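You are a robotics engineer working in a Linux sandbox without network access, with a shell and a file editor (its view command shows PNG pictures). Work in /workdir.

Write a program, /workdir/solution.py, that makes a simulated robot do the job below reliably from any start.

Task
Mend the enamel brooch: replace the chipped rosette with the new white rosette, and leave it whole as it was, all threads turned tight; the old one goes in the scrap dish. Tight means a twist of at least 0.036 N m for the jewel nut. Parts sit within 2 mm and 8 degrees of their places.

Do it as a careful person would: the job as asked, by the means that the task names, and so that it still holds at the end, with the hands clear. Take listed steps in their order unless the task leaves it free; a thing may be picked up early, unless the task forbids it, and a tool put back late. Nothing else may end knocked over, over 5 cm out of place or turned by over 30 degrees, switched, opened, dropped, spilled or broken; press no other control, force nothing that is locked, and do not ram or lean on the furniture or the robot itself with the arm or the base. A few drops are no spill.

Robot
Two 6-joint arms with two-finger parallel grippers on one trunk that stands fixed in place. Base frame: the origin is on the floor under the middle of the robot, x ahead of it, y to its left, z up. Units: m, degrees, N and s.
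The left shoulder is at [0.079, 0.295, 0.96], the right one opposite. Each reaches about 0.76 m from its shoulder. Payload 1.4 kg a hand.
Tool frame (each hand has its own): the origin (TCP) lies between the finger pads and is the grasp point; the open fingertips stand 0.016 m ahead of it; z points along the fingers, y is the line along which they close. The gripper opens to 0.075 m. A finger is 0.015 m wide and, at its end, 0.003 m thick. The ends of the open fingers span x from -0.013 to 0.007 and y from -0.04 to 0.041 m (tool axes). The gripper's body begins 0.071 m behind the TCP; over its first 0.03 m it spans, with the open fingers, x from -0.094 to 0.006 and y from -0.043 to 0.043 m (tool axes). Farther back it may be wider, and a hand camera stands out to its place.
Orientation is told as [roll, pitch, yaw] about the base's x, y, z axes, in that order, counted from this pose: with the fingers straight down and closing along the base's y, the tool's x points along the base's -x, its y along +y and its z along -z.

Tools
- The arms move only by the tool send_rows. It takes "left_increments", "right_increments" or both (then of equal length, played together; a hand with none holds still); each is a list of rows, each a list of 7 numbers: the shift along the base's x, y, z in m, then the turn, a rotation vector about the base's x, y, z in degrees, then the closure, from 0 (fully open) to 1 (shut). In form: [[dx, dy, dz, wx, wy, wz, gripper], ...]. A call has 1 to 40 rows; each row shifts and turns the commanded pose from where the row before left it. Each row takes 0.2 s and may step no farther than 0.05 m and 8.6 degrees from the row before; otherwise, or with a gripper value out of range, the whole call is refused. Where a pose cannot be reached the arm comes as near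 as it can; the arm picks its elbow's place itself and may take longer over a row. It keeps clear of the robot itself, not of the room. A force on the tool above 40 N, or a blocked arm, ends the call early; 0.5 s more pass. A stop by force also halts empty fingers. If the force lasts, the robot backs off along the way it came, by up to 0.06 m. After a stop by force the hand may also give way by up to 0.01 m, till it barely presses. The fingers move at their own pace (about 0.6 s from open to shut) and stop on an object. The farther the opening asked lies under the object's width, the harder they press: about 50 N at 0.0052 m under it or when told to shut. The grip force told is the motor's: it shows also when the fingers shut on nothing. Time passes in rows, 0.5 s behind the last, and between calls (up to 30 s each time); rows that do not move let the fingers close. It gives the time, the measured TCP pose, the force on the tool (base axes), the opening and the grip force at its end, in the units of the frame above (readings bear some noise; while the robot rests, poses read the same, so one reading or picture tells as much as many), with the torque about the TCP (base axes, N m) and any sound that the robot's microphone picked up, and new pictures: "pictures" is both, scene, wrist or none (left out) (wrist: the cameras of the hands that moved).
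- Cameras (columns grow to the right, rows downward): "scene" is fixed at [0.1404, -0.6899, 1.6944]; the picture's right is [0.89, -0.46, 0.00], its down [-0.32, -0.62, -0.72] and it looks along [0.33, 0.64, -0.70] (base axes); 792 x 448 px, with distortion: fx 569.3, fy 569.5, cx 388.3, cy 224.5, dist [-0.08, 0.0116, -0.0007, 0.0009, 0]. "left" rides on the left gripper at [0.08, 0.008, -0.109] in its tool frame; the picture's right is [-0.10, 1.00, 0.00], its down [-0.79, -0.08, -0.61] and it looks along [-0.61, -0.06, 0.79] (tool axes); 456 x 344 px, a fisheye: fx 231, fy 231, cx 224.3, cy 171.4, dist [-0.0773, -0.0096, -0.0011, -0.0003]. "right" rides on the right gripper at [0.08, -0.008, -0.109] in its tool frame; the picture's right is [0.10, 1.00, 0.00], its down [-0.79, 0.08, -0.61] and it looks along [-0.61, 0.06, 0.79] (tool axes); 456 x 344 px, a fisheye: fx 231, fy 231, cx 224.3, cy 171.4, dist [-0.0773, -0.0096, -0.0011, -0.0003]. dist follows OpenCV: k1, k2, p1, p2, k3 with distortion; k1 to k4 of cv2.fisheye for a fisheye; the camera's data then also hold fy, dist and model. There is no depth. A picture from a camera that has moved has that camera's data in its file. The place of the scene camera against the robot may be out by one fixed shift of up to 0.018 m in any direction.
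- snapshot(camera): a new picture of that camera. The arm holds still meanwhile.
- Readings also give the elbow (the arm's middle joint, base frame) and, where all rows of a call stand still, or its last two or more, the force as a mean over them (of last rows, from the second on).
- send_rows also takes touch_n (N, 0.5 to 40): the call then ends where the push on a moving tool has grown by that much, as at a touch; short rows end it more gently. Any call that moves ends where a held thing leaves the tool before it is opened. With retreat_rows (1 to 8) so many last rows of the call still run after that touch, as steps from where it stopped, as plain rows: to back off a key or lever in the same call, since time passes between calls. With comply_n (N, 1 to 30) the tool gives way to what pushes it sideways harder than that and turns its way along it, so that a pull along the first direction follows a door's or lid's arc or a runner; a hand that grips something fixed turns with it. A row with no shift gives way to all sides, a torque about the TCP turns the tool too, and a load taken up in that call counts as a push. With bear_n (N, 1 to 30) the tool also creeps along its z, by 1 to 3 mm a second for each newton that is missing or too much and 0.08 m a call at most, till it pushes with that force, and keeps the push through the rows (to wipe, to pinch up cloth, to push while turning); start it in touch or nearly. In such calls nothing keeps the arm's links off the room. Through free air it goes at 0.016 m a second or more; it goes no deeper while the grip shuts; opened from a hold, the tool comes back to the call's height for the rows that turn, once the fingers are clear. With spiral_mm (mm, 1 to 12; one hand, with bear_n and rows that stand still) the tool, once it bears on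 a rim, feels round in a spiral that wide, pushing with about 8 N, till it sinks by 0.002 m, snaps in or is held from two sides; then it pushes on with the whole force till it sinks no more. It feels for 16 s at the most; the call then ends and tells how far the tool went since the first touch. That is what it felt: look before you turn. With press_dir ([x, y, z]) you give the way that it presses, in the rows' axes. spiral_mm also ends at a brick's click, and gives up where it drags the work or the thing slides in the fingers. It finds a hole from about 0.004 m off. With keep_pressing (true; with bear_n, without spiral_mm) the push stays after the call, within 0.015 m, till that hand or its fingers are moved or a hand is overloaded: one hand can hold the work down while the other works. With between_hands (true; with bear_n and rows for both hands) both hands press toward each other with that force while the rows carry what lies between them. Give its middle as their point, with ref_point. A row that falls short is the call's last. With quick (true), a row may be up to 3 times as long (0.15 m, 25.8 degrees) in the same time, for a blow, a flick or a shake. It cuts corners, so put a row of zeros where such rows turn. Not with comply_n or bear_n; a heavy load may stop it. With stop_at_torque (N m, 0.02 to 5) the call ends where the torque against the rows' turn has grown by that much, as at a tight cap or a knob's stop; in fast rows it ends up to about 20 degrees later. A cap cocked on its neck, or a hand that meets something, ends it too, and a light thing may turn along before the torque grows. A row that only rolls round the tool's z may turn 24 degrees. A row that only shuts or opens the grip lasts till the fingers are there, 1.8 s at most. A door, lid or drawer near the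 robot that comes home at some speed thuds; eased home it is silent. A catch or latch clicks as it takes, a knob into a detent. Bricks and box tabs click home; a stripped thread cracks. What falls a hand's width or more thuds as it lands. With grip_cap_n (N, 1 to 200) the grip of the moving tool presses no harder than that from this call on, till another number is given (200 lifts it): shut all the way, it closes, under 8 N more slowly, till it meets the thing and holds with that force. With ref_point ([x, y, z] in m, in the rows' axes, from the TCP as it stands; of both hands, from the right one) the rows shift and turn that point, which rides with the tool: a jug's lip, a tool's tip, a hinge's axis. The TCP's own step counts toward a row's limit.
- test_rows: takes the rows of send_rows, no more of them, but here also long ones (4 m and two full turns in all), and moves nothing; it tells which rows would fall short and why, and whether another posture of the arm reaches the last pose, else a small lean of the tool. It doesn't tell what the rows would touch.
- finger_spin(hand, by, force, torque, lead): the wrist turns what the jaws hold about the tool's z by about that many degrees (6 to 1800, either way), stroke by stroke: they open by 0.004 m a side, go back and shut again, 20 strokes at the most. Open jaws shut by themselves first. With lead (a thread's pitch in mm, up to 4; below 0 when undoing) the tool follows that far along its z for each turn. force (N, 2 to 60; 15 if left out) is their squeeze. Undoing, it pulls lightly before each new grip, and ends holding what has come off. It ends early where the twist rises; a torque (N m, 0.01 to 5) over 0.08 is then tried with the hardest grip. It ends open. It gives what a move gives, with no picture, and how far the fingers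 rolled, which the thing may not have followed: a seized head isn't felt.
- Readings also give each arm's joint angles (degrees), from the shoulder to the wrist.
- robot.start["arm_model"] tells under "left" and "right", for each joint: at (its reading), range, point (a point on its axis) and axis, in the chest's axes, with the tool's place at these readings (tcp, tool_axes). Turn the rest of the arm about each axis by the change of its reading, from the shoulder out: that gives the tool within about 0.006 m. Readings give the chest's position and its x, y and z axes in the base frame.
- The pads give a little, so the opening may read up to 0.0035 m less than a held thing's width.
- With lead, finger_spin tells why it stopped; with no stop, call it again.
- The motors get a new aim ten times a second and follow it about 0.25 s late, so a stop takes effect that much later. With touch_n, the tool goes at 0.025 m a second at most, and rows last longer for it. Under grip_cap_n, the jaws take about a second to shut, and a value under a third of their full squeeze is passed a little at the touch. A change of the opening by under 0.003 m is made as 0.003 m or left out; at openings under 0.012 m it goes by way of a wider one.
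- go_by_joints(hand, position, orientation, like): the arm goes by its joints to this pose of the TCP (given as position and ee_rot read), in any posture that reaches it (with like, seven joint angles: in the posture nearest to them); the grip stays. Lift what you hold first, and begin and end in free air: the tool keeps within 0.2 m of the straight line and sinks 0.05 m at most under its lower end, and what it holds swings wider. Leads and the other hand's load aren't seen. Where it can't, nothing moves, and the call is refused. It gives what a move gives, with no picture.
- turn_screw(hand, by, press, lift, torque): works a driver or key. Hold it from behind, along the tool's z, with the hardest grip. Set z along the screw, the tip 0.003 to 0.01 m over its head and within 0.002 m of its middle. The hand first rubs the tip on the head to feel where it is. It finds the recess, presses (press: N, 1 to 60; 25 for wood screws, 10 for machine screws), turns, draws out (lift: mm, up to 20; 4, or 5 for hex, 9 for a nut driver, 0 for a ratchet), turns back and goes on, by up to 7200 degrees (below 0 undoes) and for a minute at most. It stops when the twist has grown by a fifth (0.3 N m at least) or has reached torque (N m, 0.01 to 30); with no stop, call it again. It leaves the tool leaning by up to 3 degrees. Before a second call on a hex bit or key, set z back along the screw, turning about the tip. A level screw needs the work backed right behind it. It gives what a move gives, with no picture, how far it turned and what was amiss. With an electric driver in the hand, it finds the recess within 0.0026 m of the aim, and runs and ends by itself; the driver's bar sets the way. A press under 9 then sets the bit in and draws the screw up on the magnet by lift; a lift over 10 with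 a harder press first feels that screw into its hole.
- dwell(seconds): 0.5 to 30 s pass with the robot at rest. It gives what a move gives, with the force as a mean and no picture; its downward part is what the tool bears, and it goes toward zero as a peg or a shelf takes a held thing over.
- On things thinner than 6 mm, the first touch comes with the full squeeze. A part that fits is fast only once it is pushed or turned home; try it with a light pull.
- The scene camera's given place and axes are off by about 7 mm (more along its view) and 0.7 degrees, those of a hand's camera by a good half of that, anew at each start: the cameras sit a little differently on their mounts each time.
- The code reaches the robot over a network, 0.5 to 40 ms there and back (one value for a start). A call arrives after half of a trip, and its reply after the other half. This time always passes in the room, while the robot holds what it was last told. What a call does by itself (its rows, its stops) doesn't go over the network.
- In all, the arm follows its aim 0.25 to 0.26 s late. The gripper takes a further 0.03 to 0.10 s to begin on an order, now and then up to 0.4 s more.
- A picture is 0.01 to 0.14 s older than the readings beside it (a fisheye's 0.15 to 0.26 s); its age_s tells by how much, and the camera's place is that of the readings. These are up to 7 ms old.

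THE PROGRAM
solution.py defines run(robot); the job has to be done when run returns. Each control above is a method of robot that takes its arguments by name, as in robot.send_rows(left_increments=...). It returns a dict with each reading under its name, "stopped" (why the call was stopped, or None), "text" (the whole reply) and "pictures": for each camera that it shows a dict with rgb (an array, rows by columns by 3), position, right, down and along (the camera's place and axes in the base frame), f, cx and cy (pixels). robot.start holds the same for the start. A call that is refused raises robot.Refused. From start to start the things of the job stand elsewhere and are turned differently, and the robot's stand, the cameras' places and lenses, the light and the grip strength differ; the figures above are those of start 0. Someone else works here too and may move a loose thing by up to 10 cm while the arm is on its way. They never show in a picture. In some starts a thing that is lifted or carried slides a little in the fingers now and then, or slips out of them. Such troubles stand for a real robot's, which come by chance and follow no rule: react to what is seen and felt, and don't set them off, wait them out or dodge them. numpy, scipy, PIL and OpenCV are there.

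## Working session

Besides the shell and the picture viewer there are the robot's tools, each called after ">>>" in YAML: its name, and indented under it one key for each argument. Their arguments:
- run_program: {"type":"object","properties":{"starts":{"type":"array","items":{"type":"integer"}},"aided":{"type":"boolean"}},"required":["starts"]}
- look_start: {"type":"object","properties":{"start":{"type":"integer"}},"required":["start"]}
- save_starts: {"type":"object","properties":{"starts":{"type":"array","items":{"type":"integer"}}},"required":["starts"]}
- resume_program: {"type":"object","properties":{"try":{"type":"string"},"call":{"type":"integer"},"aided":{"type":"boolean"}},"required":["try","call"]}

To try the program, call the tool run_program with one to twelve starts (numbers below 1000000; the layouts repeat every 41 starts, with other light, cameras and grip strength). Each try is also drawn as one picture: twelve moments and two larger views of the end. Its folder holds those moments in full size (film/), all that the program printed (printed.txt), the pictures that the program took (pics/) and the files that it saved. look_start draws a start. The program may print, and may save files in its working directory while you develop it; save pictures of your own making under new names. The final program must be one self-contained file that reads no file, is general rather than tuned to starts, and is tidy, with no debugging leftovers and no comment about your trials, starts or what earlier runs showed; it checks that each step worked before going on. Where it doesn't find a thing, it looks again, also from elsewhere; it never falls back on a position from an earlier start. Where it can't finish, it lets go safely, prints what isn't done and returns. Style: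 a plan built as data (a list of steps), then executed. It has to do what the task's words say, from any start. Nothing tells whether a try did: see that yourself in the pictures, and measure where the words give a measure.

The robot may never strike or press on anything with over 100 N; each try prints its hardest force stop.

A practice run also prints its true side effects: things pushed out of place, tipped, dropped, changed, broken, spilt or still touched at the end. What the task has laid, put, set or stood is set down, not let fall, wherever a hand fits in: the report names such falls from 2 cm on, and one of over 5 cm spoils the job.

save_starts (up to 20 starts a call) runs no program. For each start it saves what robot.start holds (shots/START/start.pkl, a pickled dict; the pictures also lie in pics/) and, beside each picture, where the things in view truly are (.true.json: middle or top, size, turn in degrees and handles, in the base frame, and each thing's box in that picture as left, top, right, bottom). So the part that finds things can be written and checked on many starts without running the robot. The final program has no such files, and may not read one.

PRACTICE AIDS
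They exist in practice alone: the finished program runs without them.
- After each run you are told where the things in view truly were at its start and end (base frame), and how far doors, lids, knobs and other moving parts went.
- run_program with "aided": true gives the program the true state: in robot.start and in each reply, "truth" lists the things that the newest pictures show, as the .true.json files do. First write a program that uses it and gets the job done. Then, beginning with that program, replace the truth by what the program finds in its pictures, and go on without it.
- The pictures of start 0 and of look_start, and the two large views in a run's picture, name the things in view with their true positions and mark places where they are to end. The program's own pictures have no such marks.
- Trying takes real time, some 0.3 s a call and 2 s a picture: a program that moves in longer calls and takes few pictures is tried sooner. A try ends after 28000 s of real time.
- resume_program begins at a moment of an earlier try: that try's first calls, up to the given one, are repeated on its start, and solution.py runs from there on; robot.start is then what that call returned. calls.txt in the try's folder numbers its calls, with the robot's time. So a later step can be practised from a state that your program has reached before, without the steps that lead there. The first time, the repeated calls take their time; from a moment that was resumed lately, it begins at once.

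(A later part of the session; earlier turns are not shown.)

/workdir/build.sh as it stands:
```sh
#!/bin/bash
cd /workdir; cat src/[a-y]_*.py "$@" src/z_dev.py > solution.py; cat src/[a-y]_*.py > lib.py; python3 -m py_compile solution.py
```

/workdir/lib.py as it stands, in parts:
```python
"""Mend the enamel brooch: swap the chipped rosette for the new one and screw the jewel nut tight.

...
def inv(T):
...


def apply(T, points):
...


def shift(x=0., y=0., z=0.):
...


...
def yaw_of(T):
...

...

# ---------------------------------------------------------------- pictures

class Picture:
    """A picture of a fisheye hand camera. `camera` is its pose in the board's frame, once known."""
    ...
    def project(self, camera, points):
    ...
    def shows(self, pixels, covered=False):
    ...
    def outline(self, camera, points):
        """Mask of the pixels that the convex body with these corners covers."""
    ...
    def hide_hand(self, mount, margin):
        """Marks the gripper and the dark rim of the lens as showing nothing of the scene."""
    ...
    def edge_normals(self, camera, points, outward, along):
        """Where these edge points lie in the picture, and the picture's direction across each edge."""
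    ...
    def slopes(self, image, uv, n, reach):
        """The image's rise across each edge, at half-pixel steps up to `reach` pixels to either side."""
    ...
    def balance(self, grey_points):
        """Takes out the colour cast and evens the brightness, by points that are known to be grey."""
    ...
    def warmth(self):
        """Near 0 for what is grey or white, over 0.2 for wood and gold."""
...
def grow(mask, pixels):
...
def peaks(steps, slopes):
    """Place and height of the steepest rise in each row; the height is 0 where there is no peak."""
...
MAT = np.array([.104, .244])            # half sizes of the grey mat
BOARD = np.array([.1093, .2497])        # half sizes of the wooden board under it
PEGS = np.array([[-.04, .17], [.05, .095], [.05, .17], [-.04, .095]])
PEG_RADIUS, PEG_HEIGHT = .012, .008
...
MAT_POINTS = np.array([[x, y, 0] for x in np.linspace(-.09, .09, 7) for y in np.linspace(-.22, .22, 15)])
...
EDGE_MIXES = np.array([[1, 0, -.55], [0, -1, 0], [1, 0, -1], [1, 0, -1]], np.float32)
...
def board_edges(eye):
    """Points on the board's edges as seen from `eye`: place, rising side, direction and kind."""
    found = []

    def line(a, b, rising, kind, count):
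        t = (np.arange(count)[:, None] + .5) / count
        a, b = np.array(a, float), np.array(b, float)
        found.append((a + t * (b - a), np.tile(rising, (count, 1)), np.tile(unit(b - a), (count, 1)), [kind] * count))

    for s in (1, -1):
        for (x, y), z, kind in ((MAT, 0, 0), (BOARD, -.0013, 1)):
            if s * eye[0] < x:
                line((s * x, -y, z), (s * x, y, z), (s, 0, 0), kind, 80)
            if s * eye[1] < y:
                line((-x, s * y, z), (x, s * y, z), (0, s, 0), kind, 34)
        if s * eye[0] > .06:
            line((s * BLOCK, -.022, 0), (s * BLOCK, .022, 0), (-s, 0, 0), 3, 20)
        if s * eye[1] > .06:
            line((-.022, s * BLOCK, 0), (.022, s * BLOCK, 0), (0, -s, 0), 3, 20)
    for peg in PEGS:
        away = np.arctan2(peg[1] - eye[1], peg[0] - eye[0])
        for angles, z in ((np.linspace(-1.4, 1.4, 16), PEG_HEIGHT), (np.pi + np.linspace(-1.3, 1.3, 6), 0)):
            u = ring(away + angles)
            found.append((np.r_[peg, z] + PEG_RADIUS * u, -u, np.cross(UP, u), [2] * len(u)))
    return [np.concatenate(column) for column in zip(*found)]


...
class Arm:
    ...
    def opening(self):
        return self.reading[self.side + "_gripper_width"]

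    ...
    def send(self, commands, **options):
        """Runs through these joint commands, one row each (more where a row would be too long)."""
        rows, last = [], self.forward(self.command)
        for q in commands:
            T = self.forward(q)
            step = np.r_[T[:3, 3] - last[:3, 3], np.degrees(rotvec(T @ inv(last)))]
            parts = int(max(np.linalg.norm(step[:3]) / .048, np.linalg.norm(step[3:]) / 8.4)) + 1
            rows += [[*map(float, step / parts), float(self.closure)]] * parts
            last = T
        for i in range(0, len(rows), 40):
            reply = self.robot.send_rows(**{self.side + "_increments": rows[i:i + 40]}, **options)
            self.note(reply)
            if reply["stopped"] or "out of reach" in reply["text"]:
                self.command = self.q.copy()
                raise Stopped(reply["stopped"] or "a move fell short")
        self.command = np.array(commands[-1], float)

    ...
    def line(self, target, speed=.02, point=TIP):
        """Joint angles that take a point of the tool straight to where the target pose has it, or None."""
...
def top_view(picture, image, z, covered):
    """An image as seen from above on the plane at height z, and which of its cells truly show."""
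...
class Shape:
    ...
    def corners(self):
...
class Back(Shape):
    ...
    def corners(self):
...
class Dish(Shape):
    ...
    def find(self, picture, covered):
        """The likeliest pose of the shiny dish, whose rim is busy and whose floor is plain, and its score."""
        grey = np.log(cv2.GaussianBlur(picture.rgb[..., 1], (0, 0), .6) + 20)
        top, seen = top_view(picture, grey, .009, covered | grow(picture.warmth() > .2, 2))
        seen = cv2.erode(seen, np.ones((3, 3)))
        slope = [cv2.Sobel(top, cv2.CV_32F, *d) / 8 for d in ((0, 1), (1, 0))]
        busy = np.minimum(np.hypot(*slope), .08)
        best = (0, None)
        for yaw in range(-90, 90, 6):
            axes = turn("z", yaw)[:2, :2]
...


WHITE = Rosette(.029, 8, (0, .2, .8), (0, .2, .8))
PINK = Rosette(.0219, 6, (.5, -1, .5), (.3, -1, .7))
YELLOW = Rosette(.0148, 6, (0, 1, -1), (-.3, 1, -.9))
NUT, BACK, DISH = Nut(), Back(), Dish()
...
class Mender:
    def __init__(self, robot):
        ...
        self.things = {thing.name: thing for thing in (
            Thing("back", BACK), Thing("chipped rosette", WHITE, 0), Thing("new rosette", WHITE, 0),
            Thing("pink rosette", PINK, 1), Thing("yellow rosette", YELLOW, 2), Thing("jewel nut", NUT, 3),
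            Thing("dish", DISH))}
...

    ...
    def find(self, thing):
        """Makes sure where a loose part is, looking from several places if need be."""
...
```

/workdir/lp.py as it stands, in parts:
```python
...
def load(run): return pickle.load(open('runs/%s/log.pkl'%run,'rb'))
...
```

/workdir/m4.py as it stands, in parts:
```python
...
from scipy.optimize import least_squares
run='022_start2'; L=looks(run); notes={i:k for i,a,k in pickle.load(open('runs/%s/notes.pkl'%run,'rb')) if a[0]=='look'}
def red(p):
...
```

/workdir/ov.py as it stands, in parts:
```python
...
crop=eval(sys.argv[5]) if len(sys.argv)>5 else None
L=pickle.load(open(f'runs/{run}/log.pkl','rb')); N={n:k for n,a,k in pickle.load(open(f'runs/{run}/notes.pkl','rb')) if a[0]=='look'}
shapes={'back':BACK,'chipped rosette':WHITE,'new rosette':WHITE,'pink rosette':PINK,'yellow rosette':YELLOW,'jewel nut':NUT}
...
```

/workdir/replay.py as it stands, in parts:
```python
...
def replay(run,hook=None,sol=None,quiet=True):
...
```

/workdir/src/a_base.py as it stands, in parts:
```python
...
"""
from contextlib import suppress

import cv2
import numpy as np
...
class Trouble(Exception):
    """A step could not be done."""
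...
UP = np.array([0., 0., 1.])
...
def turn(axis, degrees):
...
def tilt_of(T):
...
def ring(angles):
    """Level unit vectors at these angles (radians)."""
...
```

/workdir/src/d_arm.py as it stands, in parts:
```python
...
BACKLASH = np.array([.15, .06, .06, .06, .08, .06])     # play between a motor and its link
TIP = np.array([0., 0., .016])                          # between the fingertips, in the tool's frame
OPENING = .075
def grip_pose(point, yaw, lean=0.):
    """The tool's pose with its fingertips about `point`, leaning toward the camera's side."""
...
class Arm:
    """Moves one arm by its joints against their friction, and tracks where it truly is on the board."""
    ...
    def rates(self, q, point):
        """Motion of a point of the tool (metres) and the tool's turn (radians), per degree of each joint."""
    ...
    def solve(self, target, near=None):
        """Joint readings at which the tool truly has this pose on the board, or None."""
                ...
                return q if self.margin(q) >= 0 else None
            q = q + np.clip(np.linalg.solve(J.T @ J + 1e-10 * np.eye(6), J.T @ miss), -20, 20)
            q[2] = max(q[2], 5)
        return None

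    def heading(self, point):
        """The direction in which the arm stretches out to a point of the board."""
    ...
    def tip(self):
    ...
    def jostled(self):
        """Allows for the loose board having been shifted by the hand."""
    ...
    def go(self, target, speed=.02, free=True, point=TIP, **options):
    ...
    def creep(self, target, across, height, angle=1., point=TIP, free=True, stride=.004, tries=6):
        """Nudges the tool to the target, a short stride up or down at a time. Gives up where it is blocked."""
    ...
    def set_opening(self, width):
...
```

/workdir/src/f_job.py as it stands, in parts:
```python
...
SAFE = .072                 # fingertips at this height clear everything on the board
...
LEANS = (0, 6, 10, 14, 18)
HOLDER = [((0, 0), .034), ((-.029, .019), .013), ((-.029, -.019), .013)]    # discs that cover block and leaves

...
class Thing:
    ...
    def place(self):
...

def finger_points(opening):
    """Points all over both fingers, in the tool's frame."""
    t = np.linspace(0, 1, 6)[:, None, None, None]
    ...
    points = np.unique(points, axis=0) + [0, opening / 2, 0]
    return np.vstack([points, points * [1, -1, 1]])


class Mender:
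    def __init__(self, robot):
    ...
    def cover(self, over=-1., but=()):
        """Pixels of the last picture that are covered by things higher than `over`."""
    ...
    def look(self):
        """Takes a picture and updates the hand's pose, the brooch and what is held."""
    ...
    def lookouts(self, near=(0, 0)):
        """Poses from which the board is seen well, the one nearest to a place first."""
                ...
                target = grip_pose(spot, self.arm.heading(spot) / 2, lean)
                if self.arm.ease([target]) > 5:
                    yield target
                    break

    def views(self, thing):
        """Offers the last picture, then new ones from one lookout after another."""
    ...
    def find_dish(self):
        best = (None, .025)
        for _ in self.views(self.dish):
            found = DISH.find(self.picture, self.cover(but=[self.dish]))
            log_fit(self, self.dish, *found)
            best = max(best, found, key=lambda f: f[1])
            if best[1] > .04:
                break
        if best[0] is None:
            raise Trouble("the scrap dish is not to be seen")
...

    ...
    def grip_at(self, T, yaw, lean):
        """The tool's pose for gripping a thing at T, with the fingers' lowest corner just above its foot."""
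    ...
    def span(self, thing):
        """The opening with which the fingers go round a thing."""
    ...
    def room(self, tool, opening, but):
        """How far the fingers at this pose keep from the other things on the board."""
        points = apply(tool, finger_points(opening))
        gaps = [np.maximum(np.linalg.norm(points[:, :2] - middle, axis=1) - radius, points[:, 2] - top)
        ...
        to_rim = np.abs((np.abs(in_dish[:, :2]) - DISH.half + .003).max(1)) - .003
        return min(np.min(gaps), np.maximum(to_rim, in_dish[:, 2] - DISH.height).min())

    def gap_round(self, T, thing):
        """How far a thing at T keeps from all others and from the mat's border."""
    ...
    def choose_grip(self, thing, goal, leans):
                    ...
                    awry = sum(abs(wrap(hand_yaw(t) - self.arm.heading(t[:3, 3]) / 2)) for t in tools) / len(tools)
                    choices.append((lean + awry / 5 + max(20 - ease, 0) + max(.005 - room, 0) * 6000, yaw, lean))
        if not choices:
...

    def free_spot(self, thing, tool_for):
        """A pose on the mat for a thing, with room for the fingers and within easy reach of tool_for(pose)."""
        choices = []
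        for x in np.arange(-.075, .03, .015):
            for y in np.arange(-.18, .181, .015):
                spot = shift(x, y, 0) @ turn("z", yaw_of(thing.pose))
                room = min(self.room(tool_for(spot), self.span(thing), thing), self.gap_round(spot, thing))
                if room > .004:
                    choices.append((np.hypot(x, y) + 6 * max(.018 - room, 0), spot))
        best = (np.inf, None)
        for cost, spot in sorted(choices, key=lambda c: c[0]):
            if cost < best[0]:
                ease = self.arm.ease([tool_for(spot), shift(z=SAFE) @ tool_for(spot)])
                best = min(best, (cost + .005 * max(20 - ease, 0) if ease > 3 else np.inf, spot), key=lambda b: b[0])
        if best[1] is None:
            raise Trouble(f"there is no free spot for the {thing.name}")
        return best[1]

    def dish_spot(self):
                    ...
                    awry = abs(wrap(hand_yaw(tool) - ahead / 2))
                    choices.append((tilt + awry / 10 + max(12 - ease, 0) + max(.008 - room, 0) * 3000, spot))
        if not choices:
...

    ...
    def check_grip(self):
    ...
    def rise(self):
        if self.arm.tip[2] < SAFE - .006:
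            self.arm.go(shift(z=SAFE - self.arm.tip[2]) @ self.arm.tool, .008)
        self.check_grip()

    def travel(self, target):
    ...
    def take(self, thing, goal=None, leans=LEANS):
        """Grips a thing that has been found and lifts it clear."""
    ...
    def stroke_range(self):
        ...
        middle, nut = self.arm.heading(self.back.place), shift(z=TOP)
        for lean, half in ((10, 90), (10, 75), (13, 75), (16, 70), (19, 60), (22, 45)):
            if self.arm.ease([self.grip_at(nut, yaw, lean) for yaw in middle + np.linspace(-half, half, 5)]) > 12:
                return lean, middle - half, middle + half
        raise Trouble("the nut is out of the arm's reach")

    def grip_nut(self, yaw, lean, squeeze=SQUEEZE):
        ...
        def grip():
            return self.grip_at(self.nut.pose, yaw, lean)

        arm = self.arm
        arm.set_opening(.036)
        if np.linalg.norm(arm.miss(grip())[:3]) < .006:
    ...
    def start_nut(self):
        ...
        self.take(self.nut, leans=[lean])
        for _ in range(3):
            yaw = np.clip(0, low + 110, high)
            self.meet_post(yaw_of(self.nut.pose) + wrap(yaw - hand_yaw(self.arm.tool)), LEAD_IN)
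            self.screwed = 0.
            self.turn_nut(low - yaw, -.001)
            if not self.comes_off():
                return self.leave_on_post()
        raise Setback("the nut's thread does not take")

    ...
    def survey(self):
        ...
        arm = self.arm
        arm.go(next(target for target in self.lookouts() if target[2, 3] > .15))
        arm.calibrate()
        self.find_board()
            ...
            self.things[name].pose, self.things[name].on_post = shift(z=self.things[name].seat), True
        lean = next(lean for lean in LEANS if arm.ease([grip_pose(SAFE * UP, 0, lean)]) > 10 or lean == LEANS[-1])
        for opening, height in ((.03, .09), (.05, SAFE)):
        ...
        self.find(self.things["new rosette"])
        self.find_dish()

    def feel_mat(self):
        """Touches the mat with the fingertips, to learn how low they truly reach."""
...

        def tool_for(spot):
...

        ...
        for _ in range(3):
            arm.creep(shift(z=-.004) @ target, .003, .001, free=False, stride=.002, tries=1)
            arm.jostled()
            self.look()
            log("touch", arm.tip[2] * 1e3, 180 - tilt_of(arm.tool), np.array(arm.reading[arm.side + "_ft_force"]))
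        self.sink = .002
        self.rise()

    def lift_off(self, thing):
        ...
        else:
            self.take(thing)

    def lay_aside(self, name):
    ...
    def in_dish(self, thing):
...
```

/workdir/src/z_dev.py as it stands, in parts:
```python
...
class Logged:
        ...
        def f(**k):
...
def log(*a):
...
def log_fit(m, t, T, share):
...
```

View /workdir/my/v.png

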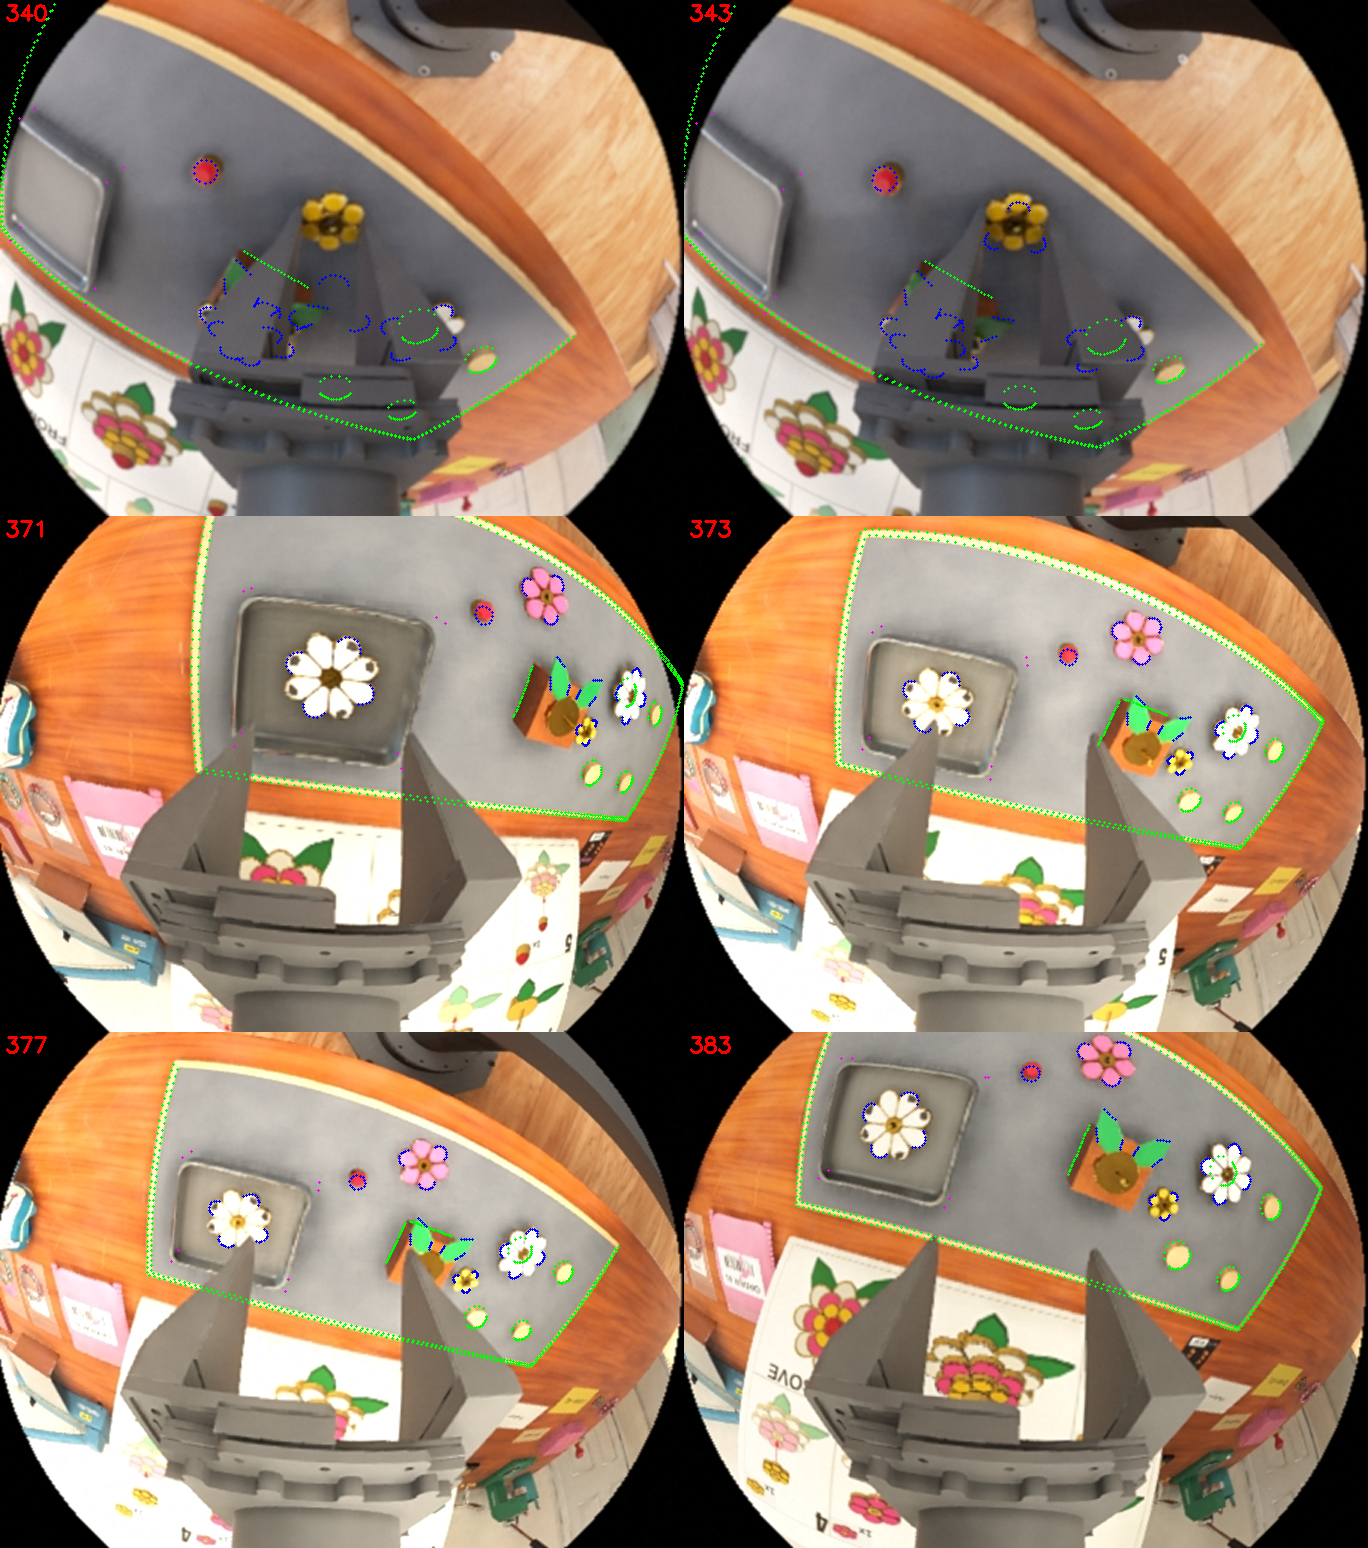

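```bash
cd /workdir && python3 - <<'EOF'
import sys,numpy as np,pickle
from replay import replay
np.set_printoptions(precision=3,suppress=True,linewidth=200)
for run in ('025_start2','025_start24'):
    R=[]
    def hook(g):
        A=g['Arm']; go=A.go
        def g2(self,target,*a,**k):
            if self.solve(target) is None:
                t=g['inv'](self.base)@target; q=self.q+self.offset; H=[]
                for _ in range(12):
                    T,J=self.rates(q,np.zeros(3)); miss=np.r_[t[:3,3]-T[:3,3],g['rotvec'](t@g['inv'](T))]
                    H.append((q.copy(),miss*1e3)); q=q+np.clip(np.linalg.solve(J.T@J+1e-10*np.eye(6),J.T@miss),-20,20); q[2]=max(q[2],5)
                R.append((len(g['ROBOT'].log),target,H))
            return go(self,target,*a,**k)
        A.go=g2
    replay(run,hook)
    i,t,H=R[0]; print(run,i,t)
    for h in H: print(*h)
EOF
```

```text
025_start2 430 [[-0.44 -0.89  0.1   0.02]
 [-0.9   0.42 -0.14 -0.15]
 [ 0.08 -0.15 -0.99  0.1 ]
 [ 0.    0.    0.    1.  ]]
[34.83 58.26 50.28 72.1  90.05 15.39] [  21.28 -153.18   12.93 -178.69   10.69 1469.34]
[37.51 78.26 30.28 91.3  80.32 35.39] [  86.41 -124.25   65.9   -21.7  -382.4  1156.7 ]
[34.55 73.78 12.49 84.57 70.46 55.39] [  3.91 -48.88 -38.72 210.85  47.42 793.29]
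[ 40.88  93.78   5.   104.57  87.    75.39] [  92.97  -99.77  100.46 -287.17 -451.11  533.89]
[39.28 83.44  5.   98.52 79.63 95.39] [  42.54  -45.86   22.63  -62.43 -286.61  158.95]
[ 42.25  85.79   5.    92.89  85.75 108.52] [  30.39  -25.22   52.15 -123.57 -193.36  -19.19]
[ 42.74  86.57   5.    93.5   88.   108.05] [  33.34  -30.43   60.86 -169.62 -183.18   -4.43]
[ 42.71  87.61   5.    94.9   88.01 107.76] [  39.88  -36.88   69.59 -198.72 -214.05    0.01]
[ 42.7   88.42   5.    96.35  87.98 107.75] [  46.21  -42.69   75.92 -224.95 -243.49    0.1 ]
[ 42.7   88.89   5.    97.47  87.97 107.75] [  50.75  -46.87   79.26 -243.79 -263.99    0.01]
[ 42.7   88.95   5.    98.04  87.97 107.76] [  52.62  -48.59   79.45 -251.23 -272.03   -0.  ]
[ 42.7   88.67   5.    97.96  87.97 107.76] [  51.7   -47.75   77.18 -246.97 -267.41   -0.  ]
025_start24 93 [[-0.02  1.   -0.01  0.  ]
 [ 0.96  0.01 -0.27  0.  ]
 [-0.27 -0.02 -0.96  0.09]
 [ 0.    0.    0.    1.  ]]
[ 18.99  70.73  27.65  77.37  75.1  -70.62] [ 0.34  0.09 20.1   0.99 -1.17  1.11]
[ 18.99  72.5   19.53  83.66  75.18 -70.55] [ 1.56 -0.54  0.24  0.    0.   -0.  ]
[ 18.99  76.1   12.2   87.39  75.18 -70.55] [ 0.97 -0.33  0.27  0.    0.   -0.  ]
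[ 18.99  68.08  28.62  78.99  75.18 -70.55] [ 4.88 -1.68  1.34  0.    0.01 -0.  ]
[ 18.99  72.56  19.45  83.68  75.18 -70.55] [ 1.51 -0.52  0.41  0.    0.   -0.  ]
[ 18.99  76.16  12.09  87.44  75.18 -70.55] [ 0.98 -0.34  0.27  0.    0.   -0.  ]
[ 18.99  68.56  27.65  79.49  75.18 -70.55] [ 4.38 -1.51  1.2   0.    0.01 -0.  ]
[ 18.99  72.86  18.85  83.99  75.18 -70.55] [ 1.39 -0.48  0.38  0.    0.   -0.  ]
[ 18.99  76.56  11.26  87.87  75.18 -70.55] [ 1.04 -0.36  0.29  0.    0.   -0.  ]
[ 18.99  71.04  22.55  82.09  75.18 -70.55] [ 2.31 -0.79  0.64  0.    0.   -0.  ]
[ 18.99  74.62  15.23  85.84  75.18 -70.55] [ 0.96 -0.33  0.26  0.    0.   -0.  ]
[ 18.99  83.21   5.    94.83  75.18 -70.55] [  25.27   -8.71   30.54  -41.77 -121.2    -0.  ]
```

```bash
cd /workdir && python3 - <<'EOF'
p='src/d_arm.py'; s=open(p).read()
s=s.replace('''            q = q + np.clip(np.linalg.solve(J.T @ J + 1e-10 * np.eye(6), J.T @ miss), -20, 20)
            q[2] = max(q[2], 5)
''','''            step = np.linalg.solve(J.T @ J + 1e-10 * np.eye(6), J.T @ miss)
            step *= min(1, 30 / np.abs(step).max())
            q = q + step * min(1, .6 * (q[2] - STRAIGHT_ELBOW) / max(-step[2], 1e-6))
''')
s=s.replace('''TIP = np.array([0., 0., .016]) ''','''STRAIGHT_ELBOW = 13.7                                   # the elbow's reading when the arm is stretched out
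TIP = np.array([0., 0., .016]) ''')
open(p,'w').write(s)
EOF
./build.sh; cat > reach.py <<'EOF'
import pickle,numpy as np,time
from lib import *
np.set_printoptions(precision=0,suppress=True,linewidth=200)
class R: start=pickle.load(open('runs/025_start24/log.pkl','rb'))[0][2]
def arm_for(x,y):
    a=Arm(R,'left' if y>0 else 'right'); a.base=inv(shift(x,y,.759)); return a
def el(a,T):
    q=a.solve(T); return -1 if q is None else q[2]
if __name__=='__main__':
  for x,y in ((.558,.13),(.508,.03),(.508,-.07),(.508,.08),(.458,.03),(.458,-.02),(.458,.08),(.408,.03),(.358,.13)):
    a=arm_for(x,y); h=a.heading(np.zeros(3)); print((x,y),'heading %.0f'%h)
    print('   post z=50/72 by lean 0,6,10,14,18,22:',np.array([el(a,grip_pose([0,0,.05],h,l)) for l in (0,6,10,14,18,22)]),np.array([el(a,grip_pose([0,0,.072],h,l)) for l in (0,6,10,14,18,22)]))
    for l in (10,16,22,26):
        print('   lean',l,'half 90,75,60,45,30:',np.array([min(el(a,grip_pose([0,0,.05],h+s*k,l)) for s in (1,-1)) for k in (90,75,60,45,30)]))
    d=np.array([.02,-.16,.012]); hd=a.heading(d)
    print('   dish by lean 0,10,20,30,40',np.array([el(a,grip_pose(d,hd,l)) for l in (0,10,20,30,40)]),np.array([el(a,grip_pose(d+[0,0,.06],hd,l)) for l in (0,10,20,30,40)]))
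EOF
python3 reach.py
```

```text
(0.558, 0.13) heading -19
   post z=50/72 by lean 0,6,10,14,18,22: [-1. -1. -1. 44. 57. 67.] [-1. -1. -1. 39. 53. 64.]
   lean 10 half 90,75,60,45,30: [-1 -1 -1 -1 -1]
   lean 16 half 90,75,60,45,30: [-1. 30. 39. 44. 48.]
   lean 22 half 90,75,60,45,30: [-1. 37. 49. 57. 63.]
   lean 26 half 90,75,60,45,30: [-1. 41. 55. 64. 70.]
   dish by lean 0,10,20,30,40 [-1. -1. -1. 35. 66.] [-1. -1. -1. -1. 61.]
(0.508, 0.03) heading -31
   post z=50/72 by lean 0,6,10,14,18,22: [-1. -1. 25. 46. 58. 68.] [-1. -1. -1. 42. 55. 65.]
   lean 10 half 90,75,60,45,30: [22. 23. 24. 25. 25.]
   lean 16 half 90,75,60,45,30: [-1. 34. 42. 47. 50.]
   lean 22 half 90,75,60,45,30: [-1. 40. 52. 59. 64.]
   lean 26 half 90,75,60,45,30: [-1. 44. 57. 66. 72.]
   dish by lean 0,10,20,30,40 [-1. -1. -1. -1. 53.] [-1. -1. -1. -1. 48.]
(0.508, -0.07) heading 27
   post z=50/72 by lean 0,6,10,14,18,22: [-1. 28. 47. 59. 68. 77.] [-1. -1. 43. 56. 66. 74.]
   lean 10 half 90,75,60,45,30: [46. 46. 47. 47. 47.]
   lean 16 half 90,75,60,45,30: [46. 51. 56. 59. 62.]
   lean 22 half 90,75,60,45,30: [44. 55. 63. 69. 73.]
   lean 26 half 90,75,60,45,30: [43. 57. 67. 75. 80.]
   dish by lean 0,10,20,30,40 [ 41.  69.  88. 103. 116.] [ 26.  62.  82.  99. 113.]
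(0.508, 0.08) heading -26
   post z=50/72 by lean 0,6,10,14,18,22: [-1. 35. 50. 61. 70. 78.] [-1. 27. 46. 58. 68. 76.]
   lean 10 half 90,75,60,45,30: [49. 50. 50. 50. 50.]
   lean 16 half 90,75,60,45,30: [49. 54. 58. 62. 64.]
   lean 22 half 90,75,60,45,30: [48. 58. 65. 71. 75.]
   lean 26 half 90,75,60,45,30: [47. 60. 69. 77. 82.]
   dish by lean 0,10,20,30,40 [-1. -1. -1. 46. 71.] [-1. -1. -1. 37. 67.]
(0.458, 0.03) heading -34
   post z=50/72 by lean 0,6,10,14,18,22: [-1. 50. 61. 70. 78. 85.] [-1. 46. 58. 68. 76. 83.]
   lean 10 half 90,75,60,45,30: [61. 61. 61. 61. 61.]
   lean 16 half 90,75,60,45,30: [60. 64. 68. 71. 73.]
   lean 22 half 90,75,60,45,30: [59. 67. 74. 79. 82.]
   lean 26 half 90,75,60,45,30: [58. 69. 77. 84. 88.]
   dish by lean 0,10,20,30,40 [-1. -1. -1. 48. 72.] [-1. -1. -1. 40. 68.]
(0.458, -0.02) heading 35
   post z=50/72 by lean 0,6,10,14,18,22: [-1. 46. 58. 68. 76. 83.] [-1. 42. 55. 65. 73. 81.]
   lean 10 half 90,75,60,45,30: [57. 58. 58. 58. 58.]
   lean 16 half 90,75,60,45,30: [57. 61. 65. 68. 70.]
   lean 22 half 90,75,60,45,30: [56. 64. 71. 76. 80.]
   lean 26 half 90,75,60,45,30: [55. 66. 75. 81. 86.]
   dish by lean 0,10,20,30,40 [ 66.  85. 101. 114. 126.] [ 59.  79.  96. 110. 123.]
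(0.458, 0.08) heading -29
   post z=50/72 by lean 0,6,10,14,18,22: [50. 66. 74. 81. 88. 95.] [46. 63. 71. 79. 86. 92.]
   lean 10 half 90,75,60,45,30: [73. 73. 74. 74. 74.]
   lean 16 half 90,75,60,45,30: [73. 76. 79. 81. 83.]
   lean 22 half 90,75,60,45,30: [72. 78. 84. 89. 92.]
   lean 26 half 90,75,60,45,30: [71. 80. 87. 93. 97.]
   dish by lean 0,10,20,30,40 [-1. -1. 40. 69. 87.] [-1. -1. 23. 63. 83.]
(0.408, 0.03) heading -38
   post z=50/72 by lean 0,6,10,14,18,22: [59. 72. 80. 87. 93. 99.] [56. 69. 77. 84. 91. 97.]
   lean 10 half 90,75,60,45,30: [79. 79. 79. 80. 80.]
   lean 16 half 90,75,60,45,30: [79. 82. 85. 87. 88.]
   lean 22 half 90,75,60,45,30: [78. 84. 89. 93. 97.]
   lean 26 half 90,75,60,45,30: [ 77.  85.  92.  98. 102.]
   dish by lean 0,10,20,30,40 [-1. -1. 39. 68. 86.] [-1. -1. 20. 63. 83.]
(0.358, 0.13) heading -30
   post z=50/72 by lean 0,6,10,14,18,22: [ 98. 106. 111. 116. 121. 126.] [ 96. 104. 109. 114. 119. 124.]
   lean 10 half 90,75,60,45,30: [111. 111. 111. 111. 111.]
   lean 16 half 90,75,60,45,30: [111. 113. 115. 117. 118.]
   lean 22 half 90,75,60,45,30: [110. 114. 118. 122. 124.]
   lean 26 half 90,75,60,45,30: [110. 115. 120. 125. 128.]
   dish by lean 0,10,20,30,40 [ 53.  76.  93. 108. 120.] [ 44.  70.  88. 103. 117.]
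```

```bash
cd /workdir && cat > ne.py <<'EOF'
import sys,pickle,numpy as np
from lib import *
np.set_printoptions(precision=2,suppress=True,linewidth=200)
for run in ('025_start2','025_start7','025_start16','025_start24'):
    L=pickle.load(open(f'runs/{run}/log.pkl','rb')); out=[]
    for n,a,k in pickle.load(open(f'runs/{run}/notes.pkl','rb')):
        cam=k['camera']; o=L[n][2]; side=[s for s in o['pictures'] if s!='scene'][0]
        P=Picture(o['pictures'][side],.075); P.hide_hand(k['mount'],4); img=P.rgb@EDGE_MIXES[0]
        for s in (1,-1):
            pts=np.c_[np.full(80,s*MAT[0]),np.linspace(-.24,.24,80),np.zeros(80)]
            uv,nn=P.edge_normals(cam,pts,np.array([s,0,0.]),np.array([0,1.,0])); seen=P.shows(uv)
            if seen.sum()<15: continue
            r,h=peaks(*P.slopes(img,uv[seen],nn[seen],3)); 
            low=((P.project(cam,pts-[0,0,.0013])-uv)*nn).sum(1)[seen]
            if s<0: out.append((cam[0,3]*1e3,cam[2,3]*1e3,np.median(r[h>12]),np.median(low),np.median(h)))
    out=np.array(out); print(run)
    for lo,hi in ((-250,-170),(-170,-140),(-140,-104),(-104,-70),(-70,0),(0,150)):
        m=(out[:,0]>lo)&(out[:,0]<=hi)
        if m.any(): print('  ',lo,hi,m.sum(),np.median(out[m],0),out[m,2].std())
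EOF
python3 ne.py
```

```text
025_start2
   -170 -140 10 [-143.87  141.05   -0.08    0.46   59.47] 0.3273134875759283
   -140 -104 7 [-127.08  134.89   -0.09    0.31   56.43] 0.26032297229427304
   -104 -70 10 [-71.14 169.56  -0.51  -0.21  58.46] 0.020733179924713997
   -70 0 31 [-66.35 174.96  -0.51  -0.23  58.1 ] 0.027737900340637934
   0 150 44 [ 60.06 164.87  -0.45  -0.88  57.32] 0.016686524420953044
025_start7
   -170 -140 6 [-147.56  133.43    0.07    0.52   58.86] 0.17757933081345445
   -140 -104 21 [-137.88  148.98    0.07    0.37   57.51] 0.498099275328508
   -104 -70 5 [-71.17 160.73  -0.54  -0.22  51.69] 0.02350752584983822
   -70 0 48 [-65.62 163.8   -0.51  -0.24  52.66] 0.030852343971766703
   0 150 7 [  3.51 162.76  -0.54  -0.8   51.92] 0.03946214004370595
025_start16
   -250 -170 1 [-189.85  258.17   -0.26    0.32   58.56] 0.0
   -170 -140 6 [-143.89  130.52    0.1     0.5    65.04] 0.15064826097209236
   -140 -104 9 [-134.18  202.03   -0.03    0.19   67.53] 0.25035586946137556
   -104 -70 20 [-71.99 161.69  -0.5   -0.21  45.4 ] 0.7320297549895796
   -70 0 61 [-65.51 165.45  -0.53  -0.24  58.95] 0.248220735791168
   0 150 7 [ 21.41 162.62  -0.33  -0.81  42.07] 0.13673663697540203
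025_start24
   -170 -140 6 [-146.48  123.72   -0.08    0.57   67.05] 0.041308648378526186
   0 150 9 [  8.58 147.47  -0.43  -0.86  65.98] 0.012273965494649895
```

```bash
cd /workdir && python3 - <<'EOF'
p='src/c_board.py'; s=open(p).read()
old=s[s.index("        for (x, y), z, kind in ((MAT, 0, 0)"):s.index("        if s * eye[0] > .06:")]
new='''        for (x, y), kind in ((MAT, 0), (BOARD, 1)):
            for a, b, rising, count in (((s * x, -y), (s * x, y), (s, 0), 80), ((-x, s * y), (x, s * y), (0, s), 34)):
                beyond = np.dot(eye[:2] - a, rising) > 0
                if not (kind and beyond):
                    z = -MAT_THICKNESS * (kind or beyond)
                    line((*a, z), (*b, z), (*rising, 0), kind, count)
'''
s=s.replace(old,new)
s=s.replace("PEGS = np","MAT_THICKNESS = .0013\nPEGS = np",1)
open(p,'w').write(s)
p='src/e_parts.py'; s=open(p).read()
s=s.replace('''        top, seen = top_view(picture, grey, .009, covered | grow(picture.warmth() > .2, 2))
        seen = cv2.erode(seen, np.ones((3, 3)))
        slope = [cv2.Sobel(top, cv2.CV_32F, *d) / 8 for d in ((0, 1), (1, 0))]
''','''        top, seen = top_view(picture, grey, .009, grow(picture.warmth() > .2, 2) & ~covered)
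        seen, bare = (cv2.erode(a, np.ones((3, 3))) for a in (seen, top_view(picture, grey, .009, covered)[1]))
        slope = [cv2.Sobel(top, cv2.CV_32F, *d) / 8 * bare for d in ((0, 1), (1, 0))]
''')
open(p,'w').write(s)
EOF
./build.sh; cat > dt.py <<'EOF'
import sys,pickle,numpy as np
from lib import *
np.set_printoptions(precision=1,suppress=True,linewidth=200)
shapes={'back':BACK,'chipped rosette':WHITE,'new rosette':WHITE,'pink rosette':PINK,'yellow rosette':YELLOW,'jewel nut':NUT}
for run,idx in (('025_start16',(12,352,354,356,371,373,375,377,379,381,383,385)),('025_start2',(12,)),('025_start24',(12,)),('025_start7',(12,)),('022_start2',(357,374))):
    L=pickle.load(open(f'runs/{run}/log.pkl','rb')); N={n:k for n,a,k in pickle.load(open(f'runs/{run}/notes.pkl','rb'))}
    for i in idx:
        k=N[i]; o=L[i][2]; side=[s for s in o['pictures'] if s!='scene'][0]
        op=[L[j][2][side+'_gripper_width'] for j in range(i) if L[j][0]=='send_rows'][-1]
        P=Picture(o['pictures'][side],op); P.hide_hand(k['mount'],4); P.camera=k['camera']
        cov=np.zeros(P.hidden.shape,bool)
        for n,T in k['things'].items():
            if T is not None and n!='dish': cov|=P.outline(P.camera,apply(T,shapes[n].corners()))
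        cov=grow(cov,1); P.covered=cov; P.balance(MAT_POINTS); T,sc=DISH.find(P,cov); print(run,i,T[:2,3]*1e3,round(yaw_of(T)),'%.3f'%sc)
EOF
python3 dt.py
```

```text
025_start16 12 [  22. -156.] -90 0.055
025_start16 352 [  14. -158.] 0 0.037
025_start16 354 [  26. -160.] -66 0.025
025_start16 356 [  22. -158.] -90 0.026
025_start16 371 [  20. -158.] 0 0.048
025_start16 373 [  18. -160.] 0 0.056
025_start16 375 [  22. -158.] -90 0.055
025_start16 377 [  22. -158.] -90 0.053
025_start16 379 [  20. -156.] -90 0.055
025_start16 381 [  20. -150.] 0 0.056
025_start16 383 [  22. -156.] -90 0.054
025_start16 385 [  24. -158.] -90 0.051
025_start2 12 [  24. -156.] -90 0.054
025_start24 12 [  26. -156.] -90 0.050
025_start7 12 [  24. -156.] -90 0.052
022_start2 357 [  20. -154.] 0 0.045
022_start2 374 [  18. -164.] 0 0.057
```

```bash
cd /workdir && python3 - <<'EOF'
p='src/f_job.py'; s=open(p).read()
def rep(a,b):
    global s
    assert s.count(a)==1,(s.count(a),a)
    s=s.replace(a,b)
rep('''        best = (None, .025)
        for _ in self.views(self.dish):
            found = DISH.find(self.picture, self.cover(but=[self.dish]))
            log_fit(self, self.dish, *found)
            best = max(best, found, key=lambda f: f[1])
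            if best[1] > .04:
                break
''','''        """Makes sure where the dish is; a faint match will do if it bears out the known place."""
        best = (None, .025)
        for _ in self.views(self.dish):
            T, score = DISH.find(self.picture, self.cover(but=[self.dish]))
            log_fit(self, self.dish, T, score)
            if .02 < score < .045 and self.dish.pose is not None and np.linalg.norm(T[:3, 3] - self.dish.place) < .012:
                return
            best = max(best, (T, score), key=lambda f: f[1])
            if score >= .045:
                break
''')
rep('''    return np.vstack([points, points * [1, -1, 1]])


class Mender''','''    return np.vstack([points, points * [1, -1, 1], CAMERA_BODY])


class Mender''')
rep('''def finger_points(opening):
    """Points all over both fingers, in the tool's frame."""''','''def hand_points(opening):
    """Points all over both fingers and round the camera, in the tool's frame."""''')
rep("apply(tool, finger_points(opening))","apply(tool, hand_points(opening))")
rep('''HOLDER = [''','''CAMERA_BODY = np.array([[x, y, z] for x in (.06, .1) for y in (-.03, 0, .03) for z in (-.1, -.125)])
HOLDER = [''')
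rep('''"""How far the fingers at this pose keep from the other things on the board."""''','''"""How far the hand at this pose keeps from the other things on the board."""''')
rep('''        return min(np.min(gaps), np.maximum(to_rim, in_dish[:, 2] - DISH.height).min())
''','''        gaps.append(np.maximum(to_rim, in_dish[:, 2] - DISH.height))
        return min(np.min(gaps), apply(tool, CAMERA_BODY)[:, 2].min())
''')
rep("choices.append((lean + awry / 5 + max(20 - ease, 0) + max(.005 - room, 0) * 6000, yaw, lean))",
    "choices.append((lean + awry / 6 + max(28 - ease, 0) + max(.005 - room, 0) * 6000, yaw, lean))")
rep('''        choices = []
        for x in np.arange(-.075, .03, .015):
            for y in np.arange(-.18, .181, .015):
                spot = shift(x, y, 0) @ turn("z", yaw_of(thing.pose))
                room = min(self.room(tool_for(spot), self.span(thing), thing), self.gap_round(spot, thing))
                if room > .004:
                    choices.append((np.hypot(x, y) + 6 * max(.018 - room, 0), spot))
        best = (np.inf, None)
        for cost, spot in sorted(choices, key=lambda c: c[0]):
            if cost < best[0]:
                ease = self.arm.ease([tool_for(spot), shift(z=SAFE) @ tool_for(spot)])
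                best = min(best, (cost + .005 * max(20 - ease, 0) if ease > 3 else np.inf, spot), key=lambda b: b[0])
        if best[1] is None:
            raise Trouble(f"there is no free spot for the {thing.name}")
        return best[1]
''','''        for spin in (0, 45, -45, 90, -90):
            choices = []
            for x, y in product(np.arange(-.075, .07, .015), np.arange(-.21, .211, .015)):
                spot = shift(x, y, 0) @ turn("z", yaw_of(thing.pose) + spin)
                room = self.gap_round(spot, thing)
                room = min(room, self.room(tool_for(spot), self.span(thing), thing)) if room > .004 else 0
                if room > .004:
                    choices.append((np.hypot(x, y) + 6 * max(.018 - room, 0), spot))
            best = (np.inf, None)
            for cost, spot in sorted(choices, key=lambda c: c[0]):
                if cost < best[0]:
                    ease = self.arm.ease([tool_for(spot), shift(z=SAFE) @ tool_for(spot)])
                    best = min(best, (cost + .006 * max(32 - ease, 0) if ease > 12 else np.inf, spot), key=lambda b: b[0])
            if best[1] is not None:
                return best[1]
        raise Trouble(f"there is no free spot for the {thing.name}")
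''')
rep("choices.append((tilt + awry / 10 + max(12 - ease, 0) + max(.008 - room, 0) * 3000, spot))",
    "choices.append((tilt + awry / 10 + max(20 - ease, 0) + max(.008 - room, 0) * 3000, spot))")
rep('''        if self.arm.tip[2] < SAFE - .006:
            self.arm.go(shift(z=SAFE - self.arm.tip[2]) @ self.arm.tool, .008)
        self.check_grip()
''','''        """Lifts the hand clear, drawing it in a little where the arm would have to stretch too far."""
        arm = self.arm
        if arm.tip[2] < SAFE - .006:
            inward, up = -ring(np.radians(arm.heading(arm.tip))), (SAFE - arm.tip[2]) * UP
            targets = [shift(*up + way * inward) @ arm.tool for way in np.arange(0, .03, .003)]
            arm.go(next((target for target in targets if arm.ease([target]) > 5), targets[0]), .008)
        self.check_grip()
''')
rep('''        for lean, half in ((10, 90), (10, 75), (13, 75), (16, 70), (19, 60), (22, 45)):
            if self.arm.ease([self.grip_at(nut, yaw, lean) for yaw in middle + np.linspace(-half, half, 5)]) > 12:
                return lean, middle - half, middle + half
''','''        for ease, (lean, half) in product((25, 12), ((10, 90), (13, 75), (16, 70), (19, 60), (19, 45), (22, 45))):
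            if self.arm.ease([self.grip_at(nut, yaw, lean) for yaw in middle + np.linspace(-half, half, 5)]) > ease:
                return lean, middle - half, middle + half
''')
rep('''            return self.grip_at(self.nut.pose, yaw, lean)

        arm = self.arm
        arm.set_opening(.036)''','''            return shift(z=-.0006) @ self.grip_at(self.nut.pose, yaw, lean)

        arm = self.arm
        arm.set_opening(.036)''')
rep("if arm.ease([grip_pose(SAFE * UP, 0, lean)]) > 10 or lean == LEANS[-1])","if arm.ease([grip_pose(SAFE * UP, 0, lean)]) > 22 or lean == LEANS[-1])")
rep('''        for _ in range(3):
            arm.creep(shift(z=-.004) @ target, .003, .001, free=False, stride=.002, tries=1)
            arm.jostled()
            self.look()
            log("touch", arm.tip[2] * 1e3, 180 - tilt_of(arm.tool), np.array(arm.reading[arm.side + "_ft_force"]))
        self.sink = .002
''','''        arm.creep(shift(z=-.004) @ target, .003, .001, free=False, stride=.002, tries=1)
        arm.jostled()
        self.look()
        log("touch", arm.tip[2] * 1e3, 180 - tilt_of(arm.tool), np.array(arm.reading[arm.side + "_ft_force"]))
        self.sink = np.clip(arm.tip[2], .001, .0035)
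''')
rep('''            self.take(thing)
            for _ in range(3):''','''            self.find_dish()
            self.take(thing)
            for _ in range(3):''')
rep("if self.arm.ease([target]) > 5:\n                    yield target","if self.arm.ease([target]) > 15:\n                    yield target")
open(p,'w').write(s)
p='src/a_base.py'; s=open(p).read()
rep("from contextlib import suppress\n","from contextlib import suppress\nfrom itertools import product\n")
open(p,'w').write(s)
EOF
./build.sh; grep -n "ease(\[target\])" src/f_job.py
```

```text
159:                if self.arm.ease([target]) > 15:
307:            arm.go(next((target for target in targets if arm.ease([target]) > 5), targets[0]), .008)
```

```bash
cd /workdir && python3 - <<'EOF'
p='src/f_job.py'; s=open(p).read()
a='''        arm.go(next(target for target in self.lookouts() if target[2, 3] > .15))
'''
assert a in s
s=s.replace(a,'''        arm.go(max(self.lookouts(), key=lambda target: target[2, 3], default=arm.tool))
''')
open(p,'w').write(s)
EOF
./build.sh; cat > sm.sh <<'EOF'
#!/bin/bash
# sm.sh RUNNUMBER [pattern]
for d in /workdir/runs/$1_start*; do echo "#### $(basename $d)"; grep -E "${2:-=====|Setback|touch|strokes|pull|take|STOPPED|Stopped|mended|laid|tight|real|Error|pushed}" $d/printed.txt | grep -v "^      " | sed -e 's/ \+/ /g' -e 's/===== /=/' | cut -c1-${3:-90} | tr '\n' ';'; echo; done
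EOF
chmod +x sm.sh
```

```text
(no output)
```

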